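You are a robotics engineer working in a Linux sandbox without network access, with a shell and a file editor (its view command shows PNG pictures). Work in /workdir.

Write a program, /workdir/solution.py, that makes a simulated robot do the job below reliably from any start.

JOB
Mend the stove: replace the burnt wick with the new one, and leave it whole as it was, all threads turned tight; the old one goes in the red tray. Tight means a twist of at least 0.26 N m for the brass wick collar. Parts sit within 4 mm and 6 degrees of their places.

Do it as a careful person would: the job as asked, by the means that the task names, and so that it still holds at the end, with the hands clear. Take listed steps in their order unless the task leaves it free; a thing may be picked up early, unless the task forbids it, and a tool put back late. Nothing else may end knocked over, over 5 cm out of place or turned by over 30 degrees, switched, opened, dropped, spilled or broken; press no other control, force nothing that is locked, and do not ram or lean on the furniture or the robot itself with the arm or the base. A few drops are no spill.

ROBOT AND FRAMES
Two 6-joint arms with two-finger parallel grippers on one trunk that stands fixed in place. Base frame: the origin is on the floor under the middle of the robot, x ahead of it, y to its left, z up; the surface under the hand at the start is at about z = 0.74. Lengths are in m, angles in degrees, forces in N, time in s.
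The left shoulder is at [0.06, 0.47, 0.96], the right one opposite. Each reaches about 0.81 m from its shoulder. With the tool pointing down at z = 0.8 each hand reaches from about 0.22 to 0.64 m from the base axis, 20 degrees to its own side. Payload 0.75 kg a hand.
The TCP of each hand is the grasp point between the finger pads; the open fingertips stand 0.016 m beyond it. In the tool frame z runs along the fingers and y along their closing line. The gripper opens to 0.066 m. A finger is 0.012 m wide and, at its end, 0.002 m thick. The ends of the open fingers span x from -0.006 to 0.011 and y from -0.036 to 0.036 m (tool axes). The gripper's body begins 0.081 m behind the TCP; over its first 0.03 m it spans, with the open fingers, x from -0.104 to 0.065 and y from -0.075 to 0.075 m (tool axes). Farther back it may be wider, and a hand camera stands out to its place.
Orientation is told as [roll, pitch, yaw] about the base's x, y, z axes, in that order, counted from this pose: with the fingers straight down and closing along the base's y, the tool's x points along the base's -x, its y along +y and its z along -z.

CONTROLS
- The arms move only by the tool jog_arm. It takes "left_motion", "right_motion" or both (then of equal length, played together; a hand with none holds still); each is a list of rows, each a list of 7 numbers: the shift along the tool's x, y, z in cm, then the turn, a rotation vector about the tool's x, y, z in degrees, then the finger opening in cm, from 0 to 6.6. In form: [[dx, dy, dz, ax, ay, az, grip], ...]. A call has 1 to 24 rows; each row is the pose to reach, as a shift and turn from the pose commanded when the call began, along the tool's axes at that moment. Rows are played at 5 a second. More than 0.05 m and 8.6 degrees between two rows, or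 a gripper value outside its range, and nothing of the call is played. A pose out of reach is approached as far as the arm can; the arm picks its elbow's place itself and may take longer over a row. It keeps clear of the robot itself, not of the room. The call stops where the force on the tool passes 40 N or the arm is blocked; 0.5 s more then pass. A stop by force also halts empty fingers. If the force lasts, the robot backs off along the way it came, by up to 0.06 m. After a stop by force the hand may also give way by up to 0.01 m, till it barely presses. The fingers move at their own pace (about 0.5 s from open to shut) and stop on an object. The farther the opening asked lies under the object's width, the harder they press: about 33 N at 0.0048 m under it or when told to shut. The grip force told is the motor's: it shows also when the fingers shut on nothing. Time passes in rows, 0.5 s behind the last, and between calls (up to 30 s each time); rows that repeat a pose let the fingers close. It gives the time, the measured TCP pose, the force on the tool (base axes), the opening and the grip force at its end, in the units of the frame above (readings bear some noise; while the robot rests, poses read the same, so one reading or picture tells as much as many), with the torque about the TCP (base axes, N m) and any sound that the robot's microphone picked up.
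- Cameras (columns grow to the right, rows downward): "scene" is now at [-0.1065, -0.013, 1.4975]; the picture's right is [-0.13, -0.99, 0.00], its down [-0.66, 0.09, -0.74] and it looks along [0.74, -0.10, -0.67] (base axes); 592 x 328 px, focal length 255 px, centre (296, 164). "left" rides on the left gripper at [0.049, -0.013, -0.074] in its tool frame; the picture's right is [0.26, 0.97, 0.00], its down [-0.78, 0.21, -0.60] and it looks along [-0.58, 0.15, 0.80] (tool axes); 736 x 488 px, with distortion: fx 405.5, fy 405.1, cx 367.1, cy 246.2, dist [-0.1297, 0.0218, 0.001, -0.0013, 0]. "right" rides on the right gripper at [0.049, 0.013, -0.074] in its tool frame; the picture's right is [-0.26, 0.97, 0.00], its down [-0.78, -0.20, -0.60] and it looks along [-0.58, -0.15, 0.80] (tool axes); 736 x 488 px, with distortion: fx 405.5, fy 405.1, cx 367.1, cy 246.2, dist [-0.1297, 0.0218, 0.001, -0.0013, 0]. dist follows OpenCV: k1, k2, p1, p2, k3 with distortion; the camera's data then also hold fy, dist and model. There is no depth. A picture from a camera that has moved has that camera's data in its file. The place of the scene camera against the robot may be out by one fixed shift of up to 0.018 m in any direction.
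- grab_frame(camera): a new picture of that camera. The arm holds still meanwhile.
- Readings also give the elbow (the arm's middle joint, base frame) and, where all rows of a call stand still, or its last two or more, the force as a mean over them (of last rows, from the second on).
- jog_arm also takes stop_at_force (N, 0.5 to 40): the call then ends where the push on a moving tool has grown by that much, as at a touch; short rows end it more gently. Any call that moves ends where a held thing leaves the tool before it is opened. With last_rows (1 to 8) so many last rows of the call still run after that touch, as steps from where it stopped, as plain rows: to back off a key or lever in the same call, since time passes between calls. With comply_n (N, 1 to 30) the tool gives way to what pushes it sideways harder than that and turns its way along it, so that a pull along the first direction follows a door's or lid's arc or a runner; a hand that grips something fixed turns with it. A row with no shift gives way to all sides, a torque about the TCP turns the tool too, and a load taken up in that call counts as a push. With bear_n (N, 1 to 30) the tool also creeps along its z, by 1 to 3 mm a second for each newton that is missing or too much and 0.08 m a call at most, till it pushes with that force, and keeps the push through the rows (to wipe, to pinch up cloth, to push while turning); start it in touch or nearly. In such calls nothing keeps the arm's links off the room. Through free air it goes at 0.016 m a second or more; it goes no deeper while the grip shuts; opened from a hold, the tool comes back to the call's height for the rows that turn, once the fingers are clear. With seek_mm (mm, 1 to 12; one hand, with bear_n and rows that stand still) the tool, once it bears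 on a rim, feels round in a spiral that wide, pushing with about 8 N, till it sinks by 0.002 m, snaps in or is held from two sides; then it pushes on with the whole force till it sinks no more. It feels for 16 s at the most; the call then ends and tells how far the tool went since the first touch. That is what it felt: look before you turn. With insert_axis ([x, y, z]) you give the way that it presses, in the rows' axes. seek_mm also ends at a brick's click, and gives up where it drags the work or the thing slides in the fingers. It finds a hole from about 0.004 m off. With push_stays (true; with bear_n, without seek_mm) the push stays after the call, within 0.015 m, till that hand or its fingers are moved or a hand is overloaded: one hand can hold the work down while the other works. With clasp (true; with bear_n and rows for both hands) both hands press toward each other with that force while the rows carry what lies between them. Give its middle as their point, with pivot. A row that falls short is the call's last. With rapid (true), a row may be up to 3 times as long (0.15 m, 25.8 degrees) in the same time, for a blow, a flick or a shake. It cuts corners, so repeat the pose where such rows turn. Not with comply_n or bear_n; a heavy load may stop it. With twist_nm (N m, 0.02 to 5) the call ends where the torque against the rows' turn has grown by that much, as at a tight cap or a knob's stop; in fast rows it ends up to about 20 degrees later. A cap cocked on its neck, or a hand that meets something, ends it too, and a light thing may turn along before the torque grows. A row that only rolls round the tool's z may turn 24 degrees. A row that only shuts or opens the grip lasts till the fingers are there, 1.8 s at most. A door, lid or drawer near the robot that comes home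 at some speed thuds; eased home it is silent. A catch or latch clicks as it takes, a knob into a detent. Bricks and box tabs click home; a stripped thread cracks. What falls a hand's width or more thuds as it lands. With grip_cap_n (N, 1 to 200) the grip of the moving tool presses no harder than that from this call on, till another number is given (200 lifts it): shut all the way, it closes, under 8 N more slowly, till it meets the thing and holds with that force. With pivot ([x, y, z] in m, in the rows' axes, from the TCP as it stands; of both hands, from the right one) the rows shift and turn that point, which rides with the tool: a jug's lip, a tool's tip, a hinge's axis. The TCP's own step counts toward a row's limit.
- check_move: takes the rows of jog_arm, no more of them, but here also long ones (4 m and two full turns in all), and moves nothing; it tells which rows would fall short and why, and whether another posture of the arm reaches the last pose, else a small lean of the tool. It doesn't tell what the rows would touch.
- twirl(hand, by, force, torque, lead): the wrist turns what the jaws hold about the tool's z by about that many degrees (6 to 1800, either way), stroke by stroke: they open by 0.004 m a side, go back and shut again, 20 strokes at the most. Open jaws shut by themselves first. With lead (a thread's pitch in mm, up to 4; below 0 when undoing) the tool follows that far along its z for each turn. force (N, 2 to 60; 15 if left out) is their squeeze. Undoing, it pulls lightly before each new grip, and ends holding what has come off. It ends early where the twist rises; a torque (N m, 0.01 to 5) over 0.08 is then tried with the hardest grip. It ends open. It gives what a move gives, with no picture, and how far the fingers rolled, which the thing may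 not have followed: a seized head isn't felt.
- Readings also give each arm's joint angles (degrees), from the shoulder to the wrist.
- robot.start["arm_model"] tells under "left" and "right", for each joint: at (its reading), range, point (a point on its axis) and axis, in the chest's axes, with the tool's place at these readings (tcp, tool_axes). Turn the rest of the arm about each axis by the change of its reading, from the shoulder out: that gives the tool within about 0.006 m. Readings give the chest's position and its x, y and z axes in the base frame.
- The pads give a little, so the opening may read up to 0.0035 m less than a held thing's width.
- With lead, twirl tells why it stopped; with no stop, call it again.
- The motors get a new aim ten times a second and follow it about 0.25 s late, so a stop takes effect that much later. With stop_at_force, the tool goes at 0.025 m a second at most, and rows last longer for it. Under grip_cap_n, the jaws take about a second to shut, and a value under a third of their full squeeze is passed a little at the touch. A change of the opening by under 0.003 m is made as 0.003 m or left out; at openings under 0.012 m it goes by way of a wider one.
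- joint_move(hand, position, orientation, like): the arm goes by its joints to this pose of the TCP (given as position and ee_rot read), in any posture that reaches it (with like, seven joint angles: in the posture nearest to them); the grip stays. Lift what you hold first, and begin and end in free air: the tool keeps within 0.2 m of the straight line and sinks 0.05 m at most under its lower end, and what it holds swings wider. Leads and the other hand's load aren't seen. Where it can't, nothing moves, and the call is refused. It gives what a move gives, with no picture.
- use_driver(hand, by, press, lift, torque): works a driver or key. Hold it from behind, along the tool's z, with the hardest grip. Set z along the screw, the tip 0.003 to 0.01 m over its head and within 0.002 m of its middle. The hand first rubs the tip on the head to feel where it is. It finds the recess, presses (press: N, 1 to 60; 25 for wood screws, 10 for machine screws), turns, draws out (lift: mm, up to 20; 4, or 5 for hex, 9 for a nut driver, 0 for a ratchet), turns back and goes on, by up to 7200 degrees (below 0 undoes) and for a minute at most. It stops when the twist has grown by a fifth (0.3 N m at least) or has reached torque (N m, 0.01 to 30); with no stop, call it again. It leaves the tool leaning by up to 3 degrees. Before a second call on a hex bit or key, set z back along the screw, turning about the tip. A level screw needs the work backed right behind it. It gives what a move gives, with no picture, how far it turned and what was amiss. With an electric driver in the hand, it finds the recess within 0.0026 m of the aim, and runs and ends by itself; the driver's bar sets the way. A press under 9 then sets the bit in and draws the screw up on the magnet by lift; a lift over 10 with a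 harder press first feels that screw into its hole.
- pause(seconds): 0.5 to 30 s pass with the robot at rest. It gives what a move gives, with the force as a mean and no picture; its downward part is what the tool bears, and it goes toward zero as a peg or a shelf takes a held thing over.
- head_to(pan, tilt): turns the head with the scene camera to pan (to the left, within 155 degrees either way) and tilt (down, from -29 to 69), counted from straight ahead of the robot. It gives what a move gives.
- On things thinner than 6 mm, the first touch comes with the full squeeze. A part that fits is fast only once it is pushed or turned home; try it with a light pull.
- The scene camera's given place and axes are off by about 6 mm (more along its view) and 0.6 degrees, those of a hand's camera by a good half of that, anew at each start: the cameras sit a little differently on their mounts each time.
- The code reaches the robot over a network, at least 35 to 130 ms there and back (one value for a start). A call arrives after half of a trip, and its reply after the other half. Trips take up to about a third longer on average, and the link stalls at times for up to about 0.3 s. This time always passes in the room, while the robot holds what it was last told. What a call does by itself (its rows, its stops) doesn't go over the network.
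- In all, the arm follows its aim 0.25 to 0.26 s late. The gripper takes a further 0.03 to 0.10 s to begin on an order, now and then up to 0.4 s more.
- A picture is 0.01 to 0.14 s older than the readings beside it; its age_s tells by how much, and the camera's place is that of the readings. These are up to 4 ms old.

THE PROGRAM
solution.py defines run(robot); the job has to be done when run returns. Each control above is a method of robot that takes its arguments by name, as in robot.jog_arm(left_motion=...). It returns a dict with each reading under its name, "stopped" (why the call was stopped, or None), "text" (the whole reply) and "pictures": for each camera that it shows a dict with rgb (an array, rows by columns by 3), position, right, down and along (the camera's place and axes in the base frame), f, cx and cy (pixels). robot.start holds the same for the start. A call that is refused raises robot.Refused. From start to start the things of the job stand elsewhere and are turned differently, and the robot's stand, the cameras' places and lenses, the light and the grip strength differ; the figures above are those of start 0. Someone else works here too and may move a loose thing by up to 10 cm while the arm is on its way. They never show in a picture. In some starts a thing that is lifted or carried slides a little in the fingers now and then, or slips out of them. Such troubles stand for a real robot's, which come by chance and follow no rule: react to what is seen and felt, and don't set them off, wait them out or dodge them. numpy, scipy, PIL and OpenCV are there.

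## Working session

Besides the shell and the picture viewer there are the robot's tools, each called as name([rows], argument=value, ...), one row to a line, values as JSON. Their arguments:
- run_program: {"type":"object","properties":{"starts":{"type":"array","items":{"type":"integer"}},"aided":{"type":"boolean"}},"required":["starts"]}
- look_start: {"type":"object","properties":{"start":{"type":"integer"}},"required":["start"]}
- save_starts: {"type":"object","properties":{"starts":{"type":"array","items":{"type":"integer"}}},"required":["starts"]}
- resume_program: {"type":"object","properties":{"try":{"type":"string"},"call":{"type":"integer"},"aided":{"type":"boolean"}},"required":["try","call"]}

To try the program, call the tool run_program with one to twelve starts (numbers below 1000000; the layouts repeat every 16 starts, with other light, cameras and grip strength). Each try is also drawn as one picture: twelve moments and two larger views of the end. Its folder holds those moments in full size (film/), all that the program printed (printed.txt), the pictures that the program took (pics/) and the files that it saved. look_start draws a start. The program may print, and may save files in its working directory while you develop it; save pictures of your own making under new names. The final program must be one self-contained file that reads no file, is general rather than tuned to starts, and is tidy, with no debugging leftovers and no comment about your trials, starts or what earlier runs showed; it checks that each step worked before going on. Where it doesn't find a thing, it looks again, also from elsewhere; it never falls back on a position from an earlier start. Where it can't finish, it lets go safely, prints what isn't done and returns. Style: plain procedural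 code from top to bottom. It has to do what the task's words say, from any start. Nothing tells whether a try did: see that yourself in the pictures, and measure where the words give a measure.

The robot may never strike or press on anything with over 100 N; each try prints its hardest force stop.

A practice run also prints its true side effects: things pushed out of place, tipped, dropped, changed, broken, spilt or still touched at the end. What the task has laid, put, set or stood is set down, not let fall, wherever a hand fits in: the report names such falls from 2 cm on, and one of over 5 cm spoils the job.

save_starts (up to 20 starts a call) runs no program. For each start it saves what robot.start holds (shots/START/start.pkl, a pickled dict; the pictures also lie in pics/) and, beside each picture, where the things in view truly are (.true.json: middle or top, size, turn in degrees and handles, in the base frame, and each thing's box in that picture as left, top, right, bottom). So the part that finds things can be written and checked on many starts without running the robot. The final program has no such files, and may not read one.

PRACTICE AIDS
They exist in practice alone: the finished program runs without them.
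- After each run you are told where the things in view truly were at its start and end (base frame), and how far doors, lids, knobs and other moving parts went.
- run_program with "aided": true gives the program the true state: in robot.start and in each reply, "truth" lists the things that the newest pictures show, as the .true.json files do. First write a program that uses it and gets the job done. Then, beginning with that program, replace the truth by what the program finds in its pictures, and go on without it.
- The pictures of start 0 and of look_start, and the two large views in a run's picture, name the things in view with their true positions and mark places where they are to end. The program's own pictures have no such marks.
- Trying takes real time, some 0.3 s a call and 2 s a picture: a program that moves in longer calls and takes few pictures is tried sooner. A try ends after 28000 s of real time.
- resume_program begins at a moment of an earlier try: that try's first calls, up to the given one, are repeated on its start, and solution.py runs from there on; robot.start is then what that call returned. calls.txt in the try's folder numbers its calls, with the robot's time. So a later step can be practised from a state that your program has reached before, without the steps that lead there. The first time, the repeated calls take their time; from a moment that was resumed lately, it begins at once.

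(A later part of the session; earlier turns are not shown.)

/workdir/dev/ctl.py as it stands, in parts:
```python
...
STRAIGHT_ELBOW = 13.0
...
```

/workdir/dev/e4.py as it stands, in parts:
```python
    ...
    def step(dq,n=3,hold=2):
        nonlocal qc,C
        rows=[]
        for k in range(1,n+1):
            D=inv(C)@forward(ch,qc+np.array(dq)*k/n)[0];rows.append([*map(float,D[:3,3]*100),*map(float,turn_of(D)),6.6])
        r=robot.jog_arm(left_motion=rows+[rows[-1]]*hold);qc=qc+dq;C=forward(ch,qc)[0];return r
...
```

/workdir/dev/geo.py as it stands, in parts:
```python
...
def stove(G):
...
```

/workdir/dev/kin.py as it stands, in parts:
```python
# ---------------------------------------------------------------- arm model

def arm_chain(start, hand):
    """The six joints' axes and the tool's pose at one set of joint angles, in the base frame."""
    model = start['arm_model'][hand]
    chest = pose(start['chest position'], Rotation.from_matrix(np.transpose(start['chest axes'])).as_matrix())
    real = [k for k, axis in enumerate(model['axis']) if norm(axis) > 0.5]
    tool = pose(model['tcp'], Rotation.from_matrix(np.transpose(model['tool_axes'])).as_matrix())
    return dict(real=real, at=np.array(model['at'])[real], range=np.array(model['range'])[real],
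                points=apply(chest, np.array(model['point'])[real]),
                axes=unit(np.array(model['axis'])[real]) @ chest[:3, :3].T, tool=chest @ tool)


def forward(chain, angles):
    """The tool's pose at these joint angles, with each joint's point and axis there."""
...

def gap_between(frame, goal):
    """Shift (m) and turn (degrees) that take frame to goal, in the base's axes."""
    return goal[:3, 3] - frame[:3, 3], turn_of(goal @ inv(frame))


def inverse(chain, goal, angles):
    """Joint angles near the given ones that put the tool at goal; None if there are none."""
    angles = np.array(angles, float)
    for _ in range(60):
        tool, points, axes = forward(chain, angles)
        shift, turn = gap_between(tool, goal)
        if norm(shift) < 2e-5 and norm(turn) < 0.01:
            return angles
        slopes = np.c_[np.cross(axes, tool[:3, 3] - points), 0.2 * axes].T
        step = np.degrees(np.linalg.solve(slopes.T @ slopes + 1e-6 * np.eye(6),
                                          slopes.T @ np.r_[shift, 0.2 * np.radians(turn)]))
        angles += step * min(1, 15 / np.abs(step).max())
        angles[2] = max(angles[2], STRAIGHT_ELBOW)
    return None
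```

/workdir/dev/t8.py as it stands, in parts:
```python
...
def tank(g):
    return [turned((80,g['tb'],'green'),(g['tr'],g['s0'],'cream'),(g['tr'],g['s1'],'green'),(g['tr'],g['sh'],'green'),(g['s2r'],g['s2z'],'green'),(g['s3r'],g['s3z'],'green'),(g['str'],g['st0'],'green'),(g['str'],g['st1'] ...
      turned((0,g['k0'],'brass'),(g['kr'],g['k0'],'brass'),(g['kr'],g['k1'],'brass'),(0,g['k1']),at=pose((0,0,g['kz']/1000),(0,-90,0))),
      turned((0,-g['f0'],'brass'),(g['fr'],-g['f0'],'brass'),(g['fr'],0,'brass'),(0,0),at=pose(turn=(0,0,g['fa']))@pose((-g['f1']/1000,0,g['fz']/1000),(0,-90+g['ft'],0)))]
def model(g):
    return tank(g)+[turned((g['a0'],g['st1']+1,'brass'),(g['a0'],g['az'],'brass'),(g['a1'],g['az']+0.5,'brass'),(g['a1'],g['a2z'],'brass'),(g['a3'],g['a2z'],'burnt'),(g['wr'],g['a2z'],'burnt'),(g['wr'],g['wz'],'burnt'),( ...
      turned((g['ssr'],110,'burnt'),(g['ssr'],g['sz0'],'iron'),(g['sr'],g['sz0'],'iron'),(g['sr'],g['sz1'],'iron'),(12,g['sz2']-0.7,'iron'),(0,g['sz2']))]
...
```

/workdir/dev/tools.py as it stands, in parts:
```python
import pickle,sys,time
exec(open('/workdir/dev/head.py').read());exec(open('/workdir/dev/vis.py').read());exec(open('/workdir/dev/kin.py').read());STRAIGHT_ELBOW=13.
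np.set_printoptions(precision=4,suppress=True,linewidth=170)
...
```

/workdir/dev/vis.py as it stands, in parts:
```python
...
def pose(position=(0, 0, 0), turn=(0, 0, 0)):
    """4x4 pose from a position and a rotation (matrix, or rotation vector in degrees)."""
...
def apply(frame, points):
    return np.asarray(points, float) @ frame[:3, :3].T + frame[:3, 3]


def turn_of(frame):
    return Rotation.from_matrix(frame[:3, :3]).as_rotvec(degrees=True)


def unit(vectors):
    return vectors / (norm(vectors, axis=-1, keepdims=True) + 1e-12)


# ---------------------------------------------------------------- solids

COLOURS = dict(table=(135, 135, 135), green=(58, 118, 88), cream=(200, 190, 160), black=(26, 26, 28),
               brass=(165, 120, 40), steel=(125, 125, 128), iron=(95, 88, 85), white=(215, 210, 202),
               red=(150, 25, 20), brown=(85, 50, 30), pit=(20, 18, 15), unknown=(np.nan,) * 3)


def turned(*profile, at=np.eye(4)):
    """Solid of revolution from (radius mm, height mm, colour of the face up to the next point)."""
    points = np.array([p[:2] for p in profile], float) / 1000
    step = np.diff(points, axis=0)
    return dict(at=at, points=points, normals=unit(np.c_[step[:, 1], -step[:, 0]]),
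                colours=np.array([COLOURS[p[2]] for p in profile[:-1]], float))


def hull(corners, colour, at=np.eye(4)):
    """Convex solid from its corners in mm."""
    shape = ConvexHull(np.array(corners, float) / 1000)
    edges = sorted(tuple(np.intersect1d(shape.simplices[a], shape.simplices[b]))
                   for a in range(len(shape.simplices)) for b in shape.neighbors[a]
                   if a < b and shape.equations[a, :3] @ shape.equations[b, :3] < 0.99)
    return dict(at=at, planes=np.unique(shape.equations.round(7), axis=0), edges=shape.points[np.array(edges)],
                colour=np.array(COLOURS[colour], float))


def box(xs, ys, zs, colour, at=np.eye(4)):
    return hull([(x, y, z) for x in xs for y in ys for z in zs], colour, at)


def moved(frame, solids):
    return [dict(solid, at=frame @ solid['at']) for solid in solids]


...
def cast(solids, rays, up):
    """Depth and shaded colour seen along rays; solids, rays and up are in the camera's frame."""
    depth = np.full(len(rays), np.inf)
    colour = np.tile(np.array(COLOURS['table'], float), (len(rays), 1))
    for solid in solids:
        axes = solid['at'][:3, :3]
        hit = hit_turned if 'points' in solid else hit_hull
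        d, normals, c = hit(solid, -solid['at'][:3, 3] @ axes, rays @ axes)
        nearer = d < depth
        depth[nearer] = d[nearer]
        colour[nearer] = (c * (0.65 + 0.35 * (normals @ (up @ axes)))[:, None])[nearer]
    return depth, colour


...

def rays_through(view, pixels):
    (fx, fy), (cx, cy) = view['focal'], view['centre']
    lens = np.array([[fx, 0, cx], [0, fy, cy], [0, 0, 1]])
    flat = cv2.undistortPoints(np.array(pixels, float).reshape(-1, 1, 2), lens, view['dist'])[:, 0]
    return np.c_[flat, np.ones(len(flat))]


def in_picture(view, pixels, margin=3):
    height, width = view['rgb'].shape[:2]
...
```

View /workdir/pics/m.png

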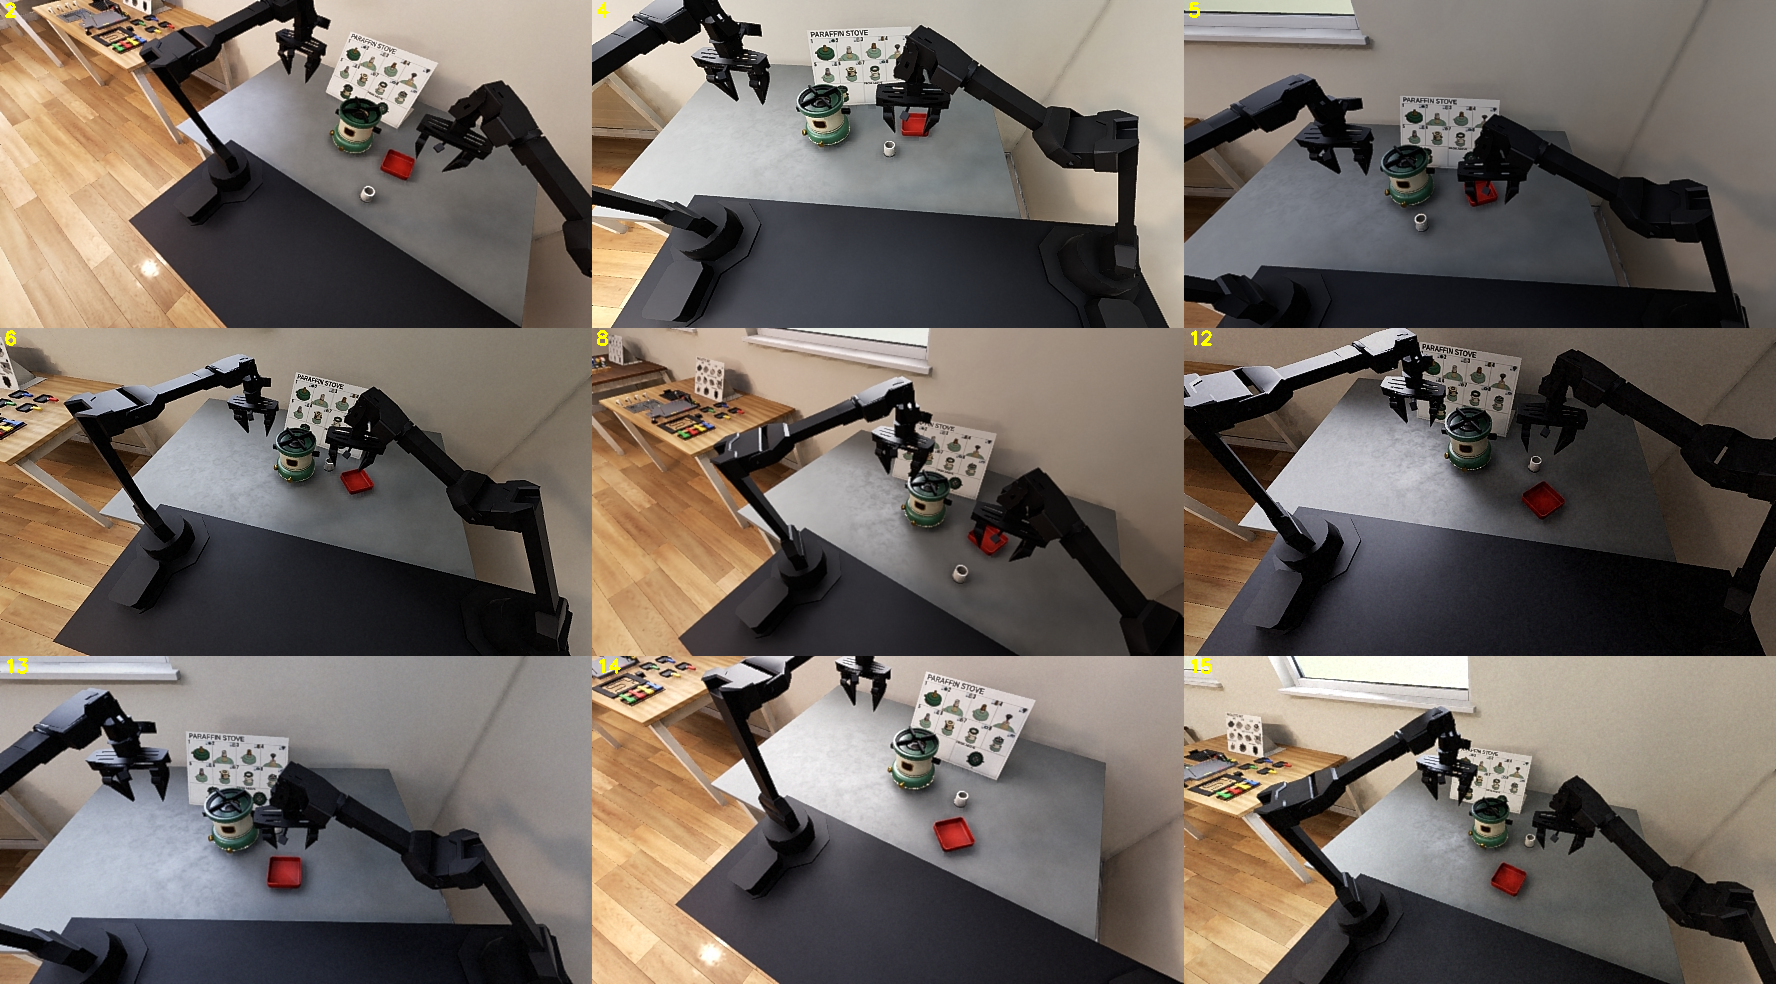

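```bash
cd /workdir; mkdir -p src; cat > src/10_head.py <<'E'
"""Replaces the wick of a paraffin stove.

The stove and its parts are found by laying the edges of solid models on the camera pictures. The arm
is calibrated on the stove, and every grasp and every fit is aimed by a fresh look of the hand camera.
"""
import cv2
import numpy as np
from numpy.linalg import inv, norm
from scipy.ndimage import maximum_filter
from scipy.optimize import least_squares
from scipy.spatial import ConvexHull
from scipy.spatial.transform import Rotation


class Record:
    """A bundle of named values."""

    def __init__(self, **values):
        vars(self).update(values)


class Trouble(Exception):
    """A step that did not work."""


world = Record()


E
python3 - <<'E'
s=open('/workdir/dev/vis.py').read()
s=s.replace('''def unit(vectors):
    return vectors / (norm(vectors, axis=-1, keepdims=True) + 1e-12)
''','''def unit(vectors):
    return vectors / (norm(vectors, axis=-1, keepdims=True) + 1e-12)


def raised(frame, height):
    return pose((0, 0, height)) @ frame


def spun(frame, degrees):
    return frame @ pose(turn=(0, 0, degrees))


def tilt_of(frame):
    return np.degrees(np.arccos(np.clip(frame[2, 2], -1, 1)))


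def bearing(vector):
    return np.degrees(np.arctan2(vector[1], vector[0]))


def toward(degrees):
    return np.array([np.cos(np.radians(degrees)), np.sin(np.radians(degrees)), 0])


def gap_between(frame, goal):
    """Shift (m) and turn (degrees) that take frame to goal, in the base's axes."""
    return goal[:3, 3] - frame[:3, 3], turn_of(goal @ inv(frame))
''')
s=s.replace('''    step = np.diff(points, axis=0)
    return dict(at=at, points=points, normals=unit(np.c_[step[:, 1], -step[:, 0]]),
''','''    step, level = np.diff(points, axis=0), (points[:, 1].min() + points[:, 1].max()) / 2
    return dict(at=at, points=points, normals=unit(np.c_[step[:, 1], -step[:, 0]]),
                middle=(0, 0, level), size=norm(points - (0, level), axis=1).max(),
''')
s=s.replace('''    return dict(at=at, planes=np.unique(shape.equations.round(7), axis=0), edges=shape.points[np.array(edges)],
                colour=np.array(COLOURS[colour], float))
''','''    middle = shape.points.mean(0)
    return dict(at=at, planes=np.unique(shape.equations.round(7), axis=0), edges=shape.points[np.array(edges)],
                middle=middle, size=norm(shape.points - middle, axis=1).max(), colour=np.array(COLOURS[colour], float))
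''')
s=s.replace('''    for solid in solids:
        axes = solid['at'][:3, :3]
        hit = hit_turned if 'points' in solid else hit_hull
        d, normals, c = hit(solid, -solid['at'][:3, 3] @ axes, rays @ axes)
        nearer = d < depth
        depth[nearer] = d[nearer]
        colour[nearer] = (c * (0.65 + 0.35 * (normals @ (up @ axes)))[:, None])[nearer]
    return depth, colour
''','''    directions = unit(rays)
    for solid in solids:
        axes, middle = solid['at'][:3, :3], apply(solid['at'], solid['middle'])
        near = np.flatnonzero(middle @ middle - (directions @ middle) ** 2 < solid['size'] ** 2)
        if len(near):
            hit = hit_turned if 'points' in solid else hit_hull
            d, normals, c = hit(solid, -solid['at'][:3, 3] @ axes, rays[near] @ axes)
            nearer = d < depth[near]
            depth[near[nearer]] = d[nearer]
            colour[near[nearer]] = (c * (0.65 + 0.35 * (normals @ (up @ axes)))[:, None])[nearer]
    return depth, colour
''')
s=s.replace('''def rays_through(view, pixels):
    (fx, fy), (cx, cy) = view['focal'], view['centre']
    lens = np.array([[fx, 0, cx], [0, fy, cy], [0, 0, 1]])
    flat = cv2.undistortPoints(np.array(pixels, float).reshape(-1, 1, 2), lens, view['dist'])[:, 0]
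    return np.c_[flat, np.ones(len(flat))]


''','')
open('/workdir/src/20_vis.py','w').write(s+'\n\n')
k=open('/workdir/dev/kin.py').read()
k=k.replace('''def gap_between(frame, goal):
    """Shift (m) and turn (degrees) that take frame to goal, in the base's axes."""
    return goal[:3, 3] - frame[:3, 3], turn_of(goal @ inv(frame))


''','')
open('/workdir/src/40_kin.py','w').write(k+'\n\n')
E
cat > src/30_things.py <<'E'
# ---------------------------------------------------------------- the things of the job

# Shapes are in mm, with z up from the tank's foot as the stove stands whole.
TANK = [turned((80, 9, 'green'), (86, 12, 'cream'), (86, 16, 'green'), (85, 17, 'green'), (85, 45, 'green'),
               (81.3, 52, 'green'), (74, 55, 'green'), (63.7, 55, 'green'), (63.7, 63, 'green'), (0, 63)),
        turned((0, 105.3, 'brass'), (10.8, 105.3, 'brass'), (10.8, 109.3, 'brass'), (0, 109.3),
               at=pose((0, 0, 0.0384), (0, -90, 0))),
        turned((0, -7.5, 'brass'), (11.8, -7.5, 'brass'), (11.8, 0, 'brass'), (0, 0),
               at=pose(turn=(0, 0, -55.2)) @ pose((-0.0983, 0, 0.0467), (0, -60, 0)))]
TUBE = [turned((25.4, 63, 'brass'), (25.4, 73.3, 'brass'), (24, 75, 'brass'), (15.3, 75, 'brass'),
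               (15.3, 115.3, 'brass'), (12.7, 118, 'brass'), (10, 118, 'brass'), (8.4, 116.5, 'pit'),
               (8.4, 90, 'pit'), (0, 90))]
OLD_WICK = [turned((23.6, 75, 'steel'), (23.6, 80.3, 'steel'), (19.8, 80.3, 'brown'), (19.8, 111.3, 'black'),
                   (19.8, 121, 'black'), (16.3, 121, 'black'), (16.3, 75, 'steel'), (23.6, 75))]
NEW_WICK = [turned((23.6, 75, 'iron'), (23.6, 80.3, 'steel'), (19.9, 80.3, 'white'), (19.9, 121, 'white'),
                   (16.3, 121, 'steel'), (16.3, 75, 'steel'), (23.6, 75))]
COLLAR = [turned((29, 64, 'brass'), (29, 85, 'brass'), (24.2, 85.8, 'brass'), (24.2, 115, 'brass'),
                 (20.9, 115, 'brown'), (20.9, 82, 'brown'), (26, 82, 'brown'), (26, 64, 'brass'), (29, 64))]
SPREADER = [turned((0, 100.3, 'iron'), (7.4, 100.3, 'iron'), (7.4, 118, 'iron'), (13.4, 118, 'black'),
                   (13.4, 131, 'iron'), (22.5, 131, 'iron'), (22.5, 138, 'iron'), (12, 139.4, 'iron'), (0, 140))]
CONE = [turned((40, 63, 'steel'), (29, 120, 'steel'), (29.1, 145.3, 'steel'), (17.8, 145.3, 'pit'),
               (17.8, 143, 'pit'), (27, 143, 'pit'), (27, 120, 'pit'), (38, 63, 'steel'), (40, 63))]
CHIMNEY = [turned((69.1, 56, 'green'), (69.1, 61.2, 'cream'), (69.1, 141.6, 'green'), (69.1, 146.2, 'cream'),
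                  (69.1, 152, 'cream'), (37, 152, 'black'), (37, 163, 'black'), (33.5, 163, 'unknown'),
                  (33.5, 150, 'unknown'), (0, 150))] + [
    box((-6.8, 6.8), (side * 66, side * 101.1), (107, 126.7), 'black') for side in (1, -1)]
PLATE = [turned((38.4, 152, 'green'), (82, 152, 'green'), (82, 172, 'green'), (76.1, 172, 'green'),
                (76.1, 159, 'green'), (38.4, 159, 'green'), (38.4, 152))]
REST = [turned((75, 159, 'black'), (75, 166.2, 'black'), (64.2, 166.2, 'black'), (64.2, 159))] + [
    box((18.5, 73.4), (-3.2, 3.2), (166.2, 187), 'black', pose(turn=(0, 0, 45 + 90 * k))) for k in range(4)]
TRAY = [hull([(sx * (half - cut), sy * (half - 6 + cut), z) for half, z in ((51, 0), (55, 30)) for cut in (0, 6)
              for sx in (1, -1) for sy in (1, -1)], 'red')]


def new_thing(name, solids, foot, top, radius, period=0, floor=0):
    """A thing with its frame in the middle of its foot; it looks the same after `period` degrees (0: round)."""
    return Record(name=name, solids=moved(pose((0, 0, -foot / 1000)), solids), seat=foot / 1000,
                  height=(top - foot) / 1000, radius=radius / 1000, period=period, floor=floor / 1000,
                  frame=None, on=None, guide=None)


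def new_part(thing, guide, entry, height, width, opening, out=0, spin=0, squeeze=200, leans=(10, 20, 30, 38, 45)):
    """Adds how a part is fitted and held.

    `guide` centres it on the stove, from `entry` mm above its seat on. The fingers take it at `height`,
    `out` mm from its axis, where it is `width` mm thick; `spin` turns them from closing across the radius.
    """
    vars(thing).update(guide=guide, entry=entry / 1000, grip_height=height / 1000 - thing.seat, out=out / 1000,
                       width=width / 1000, opening=opening, spin=spin, squeeze=squeeze, leans=leans)
    return thing


def describe_things():
    w = world
    w.tank = new_thing('tank', TANK, 0, 63, 110, period=360)
    w.tube = new_thing('wick tube', TUBE, 63, 118, 26)
    w.tray = new_thing('red tray', TRAY, 0, 30, 74, period=90, floor=4)
    w.old_wick = new_part(new_thing('burnt wick', OLD_WICK, 75, 121, 24), w.tank, 43, 113, 38.6, 5.8, squeeze=20)
    w.new_wick = new_part(new_thing('new wick', NEW_WICK, 75, 121, 24), w.tank, 43, 113, 38.6, 5.8, squeeze=20)
    w.collar = new_part(new_thing('wick collar', COLLAR, 64, 115, 29), w.tank, 39, 106, 46.3, 6.4,
                        leans=(0, 10, 20, 30, 38, 45))
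    w.spreader = new_part(new_thing('flame spreader', SPREADER, 100.3, 140, 23), w.tank, 18, 139, 43.7, 6.2)
    w.cone = new_part(new_thing('burner cone', CONE, 63, 145.3, 40), w.tank, 20, 140, 56.6, 6.6, squeeze=20,
                      leans=(15, 25, 35, 45))
    w.chimney = new_part(new_thing('chimney', CHIMNEY, 56, 163, 102, period=180), w.tank, 7, 169, 3.6, 3.0,
                         out=35, spin=-90, leans=(0,))
    w.plate = new_part(new_thing('top plate', PLATE, 152, 172, 82), w.chimney, 11, 177, 4.8, 3.0,
                       out=79, spin=-90, leans=(0,))
    w.rest = new_part(new_thing('pan rest', REST, 159, 187, 75, period=90), w.plate, 13, 184, 7.7, 3.0,
                      out=32, leans=(0, 10, 20))
    w.covers = [w.spreader, w.cone, w.chimney, w.plate, w.rest]
    w.things = [w.tank, w.tube, w.tray, w.old_wick, w.new_wick, w.collar] + w.covers
    w.tank.frame = np.eye(4)
    for part in [w.tube, w.old_wick, w.collar] + w.covers:
        part.on, part.frame = part.guide or w.tank, pose((0, 0, part.seat))


def root(thing):
    """The thing at the bottom of the pile that a thing belongs to."""
    return thing if thing.on is None else root(thing.on)


def pile(thing):
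    """A thing and all that rests on it."""
    return [thing] + [rider for other in world.things if other.on is thing for rider in pile(other)]


def pile_solids(thing):
    return [solid for other in pile(thing) for solid in moved(inv(thing.frame) @ other.frame, other.solids)]


def shift_pile(thing, frame):
    """Notes a new pose for a thing, taking along what rests on it."""
    motion = frame @ inv(thing.frame)
    for other in pile(thing):
        other.frame = motion @ other.frame


def middle_of(thing):
    return apply(thing.frame, (0, 0, thing.height / 2))


def extent(thing, frame):
    """The upright cylinder round a thing in this pose: x, y, radius, bottom and top."""
    x, y, z = apply(frame, (0, 0, thing.height / 2))
    along, across = abs(frame[2, 2]), norm(frame[:2, 2])
    half = along * thing.height / 2 + across * thing.radius
    return x, y, np.hypot(thing.radius, across * thing.height / 2), z - half, z + half


def placed_things(without=()):
    """The things whose places are known and that are in no hand."""
    held = [arm.held for arm in world.arms.values()]
    return [thing for thing in world.things if root(thing).known and thing not in held and thing not in without]


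E
python3 - <<'E'
import re
p='/workdir/src/30_things.py';s=open(p).read()
s=s.replace("frame=None, on=None, guide=None)","frame=np.eye(4), known=False, on=None, guide=None)").replace("    w.tank.frame = np.eye(4)\n","")
open(p,'w').write(s)
E
cat > src/50_move.py <<'E'
# ---------------------------------------------------------------- moving

DOWN = np.diag([-1.0, 1.0, -1.0])                           # the tool's axes with the fingers straight down
FRICTION = np.array([0.30, 0.65, 0.35, 0.12, 0.15, 0.15])   # degrees by which a moving joint trails its command
SAG = np.array([0, 2.1, 1.7, 1.5, 1.5, 0])                  # degrees that a joint gives per metre of lever
OPEN = 6.6
CLEARANCE = 0.02


def read_pose(reply, hand):
    turn = Rotation.from_euler('xyz', reply[hand + '_ee_rot'], degrees=True).as_matrix()
    return pose(reply[hand + '_position'], turn @ DOWN)


def camera_pose(picture):
    axes = np.transpose([picture['right'], picture['down'], picture['along']])
    return pose(picture['position'], Rotation.from_matrix(axes).as_matrix())


def new_arm(start, hand):
    side = 1 if hand == 'left' else -1
    mount = inv(read_pose(start, hand)) @ camera_pose(start['pictures'][hand])
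    mount[:3, 3] = 0.0486, -0.013 * side, -0.0743
    arm = Record(name=hand, side=side, chain=arm_chain(start, hand), mount=mount, offsets=np.zeros(6),
                 shift=np.zeros(3), calibrated=False, resting=False, opening=OPEN, held=None, grip=None)
    take_reading(arm, start)
    rebase(arm)
    return arm


def take_reading(arm, reply):
    """Notes the joint angles (refined by the finer pose reading), the finger gap and the torque."""
    angles = np.array(reply[arm.name + '_joint angles'])[arm.chain['real']]
    frame, points, axes = forward(arm.chain, angles)
    shift, turn = gap_between(frame, read_pose(reply, arm.name))
    slopes = np.c_[np.cross(axes, frame[:3, 3] - points), 0.5 * axes].T
    arm.angles = angles + np.degrees(np.linalg.solve(slopes.T @ slopes + 0.2 * np.eye(6),
                                                     slopes.T @ np.r_[shift, 0.5 * np.radians(turn)]))
    arm.gap = reply[arm.name + '_finger_gap']
    arm.force = np.array(reply[arm.name + '_force'])
    arm.torque = np.array(reply[arm.name + '_ft_torque'])
    if arm.held:
        arm.held.frame = tool(arm) @ inv(arm.grip)


def call(control, **arguments):
    """Uses a control of the robot, and notices when a held part has left the fingers."""
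    try:
        reply = getattr(world.robot, control)(**arguments)
    except world.robot.Refused as refusal:
        raise Trouble(f'{control} was refused: {refusal}')
    for arm in world.arms.values():
        take_reading(arm, reply)
    return reply


def sag(arm, angles):
    """Degrees by which each joint's command has to lead it against gravity."""
    frame, points, axes = forward(arm.chain, angles)
    return (np.cross(frame[:3, 3] - points, [0, 0, 1.0]) * axes).sum(1) * SAG + arm.trim


def rebase(arm):
    """After a move that the robot ended by itself, takes the command to be where the arm rests."""
    arm.trim = np.zeros(6)
    arm.command = arm.angles + sag(arm, arm.angles)
    arm.aim = arm.angles.copy()


def tool_at(arm, angles):
    return pose(arm.shift) @ forward(arm.chain, angles + arm.offsets)[0]


def tool(arm):
    """Where the tool truly is, by the calibrated arm model."""
    return tool_at(arm, arm.angles)


def shoulder(arm):
    return arm.chain['points'][1]


def heading_to(arm, place):
    return bearing(place - shoulder(arm))


def hand_pose(position, yaw=0.0, lean=0.0, spin=0.0):
    """Tool pose with the fingers leaning forward by `lean` toward the heading `yaw`, spun about themselves."""
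    return pose(position, Rotation.from_euler('ZYZ', [yaw, -lean, spin], degrees=True).as_matrix() @ DOWN)


def angles_for(arm, goal, near):
    """The joint readings near these that put the tool at goal, or None if it is out of comfortable reach."""
    angles = inverse(arm.chain, pose(-arm.shift) @ goal, near + arm.offsets)
    if angles is None:
        return None
    angles = angles - arm.offsets
    low, high = arm.chain['range'].T
    inside = np.all((angles > low + 3) & (angles < high - 3))
    return angles if inside and angles[2] > STRAIGHT_ELBOW + 6 and 8 < angles[4] < 119 else None


def posture(arm, goal):
    """Joint readings for goal with the elbow up and the wrist bent down, or None."""
    if norm(apply(goal, (0, 0, -0.2)) - shoulder(arm)) > 0.63:
        return None
    seed = np.array([-arm.side * heading_to(arm, apply(goal, (0, 0, -0.2))), 25, 70, 0, 70, 0.0])
    frame, _, axes = forward(arm.chain, seed)
    seed[5] = gap_between(frame, goal)[1] @ axes[5]
    return angles_for(arm, goal, seed)


def reachable(arm, goal):
    """Whether the tool gets there with some millimetres to spare."""
    spare = 0.004 * toward(heading_to(arm, goal[:3, 3]))
    return posture(arm, goal) is not None and posture(arm, pose(spare) @ goal) is not None


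def row_count(frame, goal, step):
    """How many rows of `step` metres, or of a turn to match, lie between two poses."""
    shift, turn = gap_between(frame, goal)
    return max(norm(shift) / step, norm(turn) / min(8, 280 * step))


def play(arm, commands, **options):
    """Sends joint commands as rows of jog_arm; gives why the robot stopped them, if it did."""
    queue = [arm.command]
    for angles in commands:
        count = row_count(forward(arm.chain, queue[-1])[0], forward(arm.chain, angles)[0], 0.045)
        queue.extend(np.linspace(queue[-1], angles, int(count) + 2)[1:])
    arm.resting = False
    for first in range(1, len(queue), 24):
        chunk = queue[first:first + 24]
        origin = inv(forward(arm.chain, arm.command)[0])
        steps = [origin @ forward(arm.chain, angles)[0] for angles in chunk]
        rows = [np.r_[100 * step[:3, 3], turn_of(step), arm.opening].tolist() for step in steps]
        reply = call('jog_arm', **{arm.name + '_motion': rows}, **options)
        arm.command = chunk[-1]
        stopped = reply['stopped'] or any('out of reach' in key for key in reply)
        if stopped:
            rebase(arm)
        check_hold(arm)
        if stopped:
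            return stopped
    return None


def check_hold(arm):
    if arm.held and arm.gap < arm.held.width / 2:
        part, arm.held = arm.held, None
        part.known = False
        raise Trouble(f'the {part.name} slipped out of the fingers')


def follow(arm, path, **options):
    """Plays a joint path, leading each joint by its friction, and leaves the command mid-way in the dead band."""
    ways = np.clip(np.diff(np.vstack([arm.angles, path[1:]]), axis=0) / 0.08, -1, 1)
    commands = [angles + sag(arm, angles) + FRICTION * way for angles, way in zip(path[1:], ways)]
    rest = path[-1] + sag(arm, path[-1])
    commands += [rest + FRICTION * np.where(ways[-1] < 0, -1, 1) * k for k in (1, 1, -0.9, -0.9, 0)]
    arm.aim = path[-1]
    return play(arm, commands, **options)


def settle(arm, within):
    """Corrects the command till the tool is within so many metres of its aim."""
    for _ in range(5):
        shift, turn = gap_between(tool(arm), tool_at(arm, arm.aim))
        if norm(shift) + 0.05 * np.radians(norm(turn)) < within:
            return
        arm.trim = np.clip(arm.trim + 0.8 * (arm.aim - arm.angles), -4, 4)
        if follow(arm, np.array([arm.aim, arm.aim])):
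            return


def move(arm, *goals, step=0.01, **options):
    """Straight moves of the tool through the goals, `step` metres a row; gives why they were stopped."""
    path = [arm.aim]
    for goal in goals:
        here = tool_at(arm, path[-1])
        shift, turn = gap_between(here, goal)
        count = int(row_count(here, goal, step)) + 1
        for k in np.arange(1, count + 1) / count:
            axes = pose(turn=k * turn)[:3, :3] @ here[:3, :3]
            path.append(angles_for(arm, pose(here[:3, 3] + k * shift, axes), path[-1]))
            if path[-1] is None:
                raise Trouble(f'the {arm.name} hand cannot reach {np.round(goal[:3, 3], 3)}')
    return follow(arm, np.array(path), **options)


def roll(arm, degrees, step=22.0, wait=0, **options):
    """Turns the wrist alone, anticlockwise seen from behind the hand; gives why it was stopped."""
    count = int(abs(degrees) / step) + 1
    rows = [[0, 0, 0, 0, 0, -degrees * max(k, 0) / count, arm.opening] for k in range(1 - wait, count + 1)]
    stopped = call('jog_arm', **{arm.name + '_motion': rows}, **options)['stopped']
    arm.command, arm.aim = (angles + [0, 0, 0, 0, 0, arm.side * degrees] for angles in (arm.command, arm.aim))
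    if stopped or 'bear_n' in options:
        rebase(arm)
    return stopped


def set_fingers(arm, opening, force=200):
    arm.opening = opening
    play(arm, [arm.command] * 4, grip_cap_n=force)


def shortfall(arm, angles, obstacles, margin, load=None):
    """How far the arm at these angles, with its load (part, grip), must rise to clear table and obstacles."""
    frame, joints, _ = forward(arm.chain, angles + arm.offsets)
    frame, joints = pose(arm.shift) @ frame, joints + arm.shift
    half = max(arm.opening / 200, arm.gap / 2)
    balls = np.array([ball for side in (1, -1) for ball in (
        (0.003, side * half, 0.009, 0.008), (0.003, side * (half + 0.008), -0.02, 0.015),
        (0.003, side * (half + 0.014), -0.055, 0.025), (0, side * 0.05, -0.11, 0.033),
        (0.044, side * 0.015, -0.09, 0.022), (-0.08, side * 0.025, -0.105, 0.026))] + [(0, 0, -0.16, 0.045)])
    centres = np.vstack([apply(frame, balls[:, :3]), np.linspace(joints[2], joints[4], 5)])
    radii = np.r_[balls[:, 3], [0.04] * 5]
    discs = np.c_[centres[:, :2], radii, centres[:, 2] - radii]
    if load:
        discs = np.vstack([discs, extent(load[0], frame @ inv(load[1]))[:4]])
    floor = np.full(len(discs), world.table)
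    for x, y, radius, _, top in obstacles:
        over = np.hypot(discs[:, 0] - x, discs[:, 1] - y) < discs[:, 2] + radius + margin
        floor[over] = np.maximum(floor[over], top)
    return (floor + margin - discs[:, 3]).max()


def obstacles(without=()):
    return [extent(thing, thing.frame) for thing in placed_things(without)]


def travel(arm, goal):
    """Swings the arm to goal, clear of all known things; a load is kept as low as they allow."""
    end = posture(arm, goal)
    if end is None:
        raise Trouble(f'the {arm.name} hand cannot reach {np.round(goal[:3, 3], 3)}')
    path, around = np.linspace(arm.aim, end, 30), obstacles()
    load = (arm.held, arm.grip) if arm.held else None
    for sweep in range(3):
        places = np.array([tool_at(arm, angles)[:3, 3] for angles in path])
        rise = np.array([shortfall(arm, angles, around, CLEARANCE - 0.002, load) for angles in path])
        sinks = np.r_[False, [bool(load) and sweep == 0] * (len(path) - 2), False]
        needed = places[:, 2] + np.where(sinks, rise + 0.005, np.maximum(rise, 0))
        wanted = (needed - norm(places[:, None, :2] - places[:, :2], axis=2)).max(1)
        wanted = wanted if load else np.maximum(wanted, places[:, 2])
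        swing = np.degrees((wanted - places[:, 2]) / norm((places - shoulder(arm))[:, :2], axis=1))
        path = path + np.outer(swing, [0, -1, 0, 0, 1, 0])
        path[:, 4] = np.clip(path[:, 4], 10, max(118, arm.aim[4]))
    path = np.vstack([arm.aim, path, end])
    frames = [tool_at(arm, angles) for angles in path]
    way = np.cumsum([0] + [row_count(a, b, 0.025 if load else 0.036) + 1e-6 for a, b in zip(frames, frames[1:])])
    pace = np.minimum(1, 0.4 * (1 + np.minimum(np.arange(int(way[-1]) + 3), np.arange(int(way[-1]) + 3)[::-1])))
    marks = np.cumsum(np.r_[0, pace]) / pace.sum() * way[-1]
    if follow(arm, np.transpose([np.interp(marks, way, joint) for joint in path.T])):
        raise Trouble(f'the {arm.name} arm was stopped on its way')


def go_to_rest(arm):
    """Brings an empty hand to its own side, high up and out of the head camera's view of the table."""
    if not arm.resting:
        arm.opening = OPEN
        travel(arm, hand_pose(shoulder(arm) + (0.30, 0.03 * arm.side, 0.09), 0, 12))
        arm.resting = True


def take_turn(arm):
    """Gets the other arm out of this one's way."""
    for other in world.arms.values():
        if other is not arm:
            go_to_rest(other)


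E
python3 - <<'E'
p='/workdir/src/40_kin.py';s=open(p).read()
s=s.replace("# ---------------------------------------------------------------- arm model\n","# ---------------------------------------------------------------- arm model\n\nSTRAIGHT_ELBOW = 13.0\n\n")
s=s.replace("    tool = pose(model['tcp']","    tcp = pose(model['tcp']").replace("tool=chest @ tool)","tool=chest @ tcp)")
s=s.replace("        tool, points, axes = forward(chain, angles)\n        shift, turn = gap_between(tool, goal)","        frame, points, axes = forward(chain, angles)\n        shift, turn = gap_between(frame, goal)").replace("np.cross(axes, tool[:3, 3] - points)","np.cross(axes, frame[:3, 3] - points)").replace("range(60)","range(30)")
open(p,'w').write(s)
E
cat src/40_kin.py | head -20
```

```text
# ---------------------------------------------------------------- arm model

STRAIGHT_ELBOW = 13.0


def arm_chain(start, hand):
    """The six joints' axes and the tool's pose at one set of joint angles, in the base frame."""
    model = start['arm_model'][hand]
    chest = pose(start['chest position'], Rotation.from_matrix(np.transpose(start['chest axes'])).as_matrix())
    real = [k for k, axis in enumerate(model['axis']) if norm(axis) > 0.5]
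    tcp = pose(model['tcp'], Rotation.from_matrix(np.transpose(model['tool_axes'])).as_matrix())
    return dict(real=real, at=np.array(model['at'])[real], range=np.array(model['range'])[real],
                points=apply(chest, np.array(model['point'])[real]),
                axes=unit(np.array(model['axis'])[real]) @ chest[:3, :3].T, tool=chest @ tcp)


def forward(chain, angles):
    """The tool's pose at these joint angles, with each joint's point and axis there."""
    turns = Rotation.from_rotvec(chain['axes'] * (angles - chain['at'])[:, None], degrees=True).as_matrix()
    frame, points, axes = np.eye(4), [], []
```

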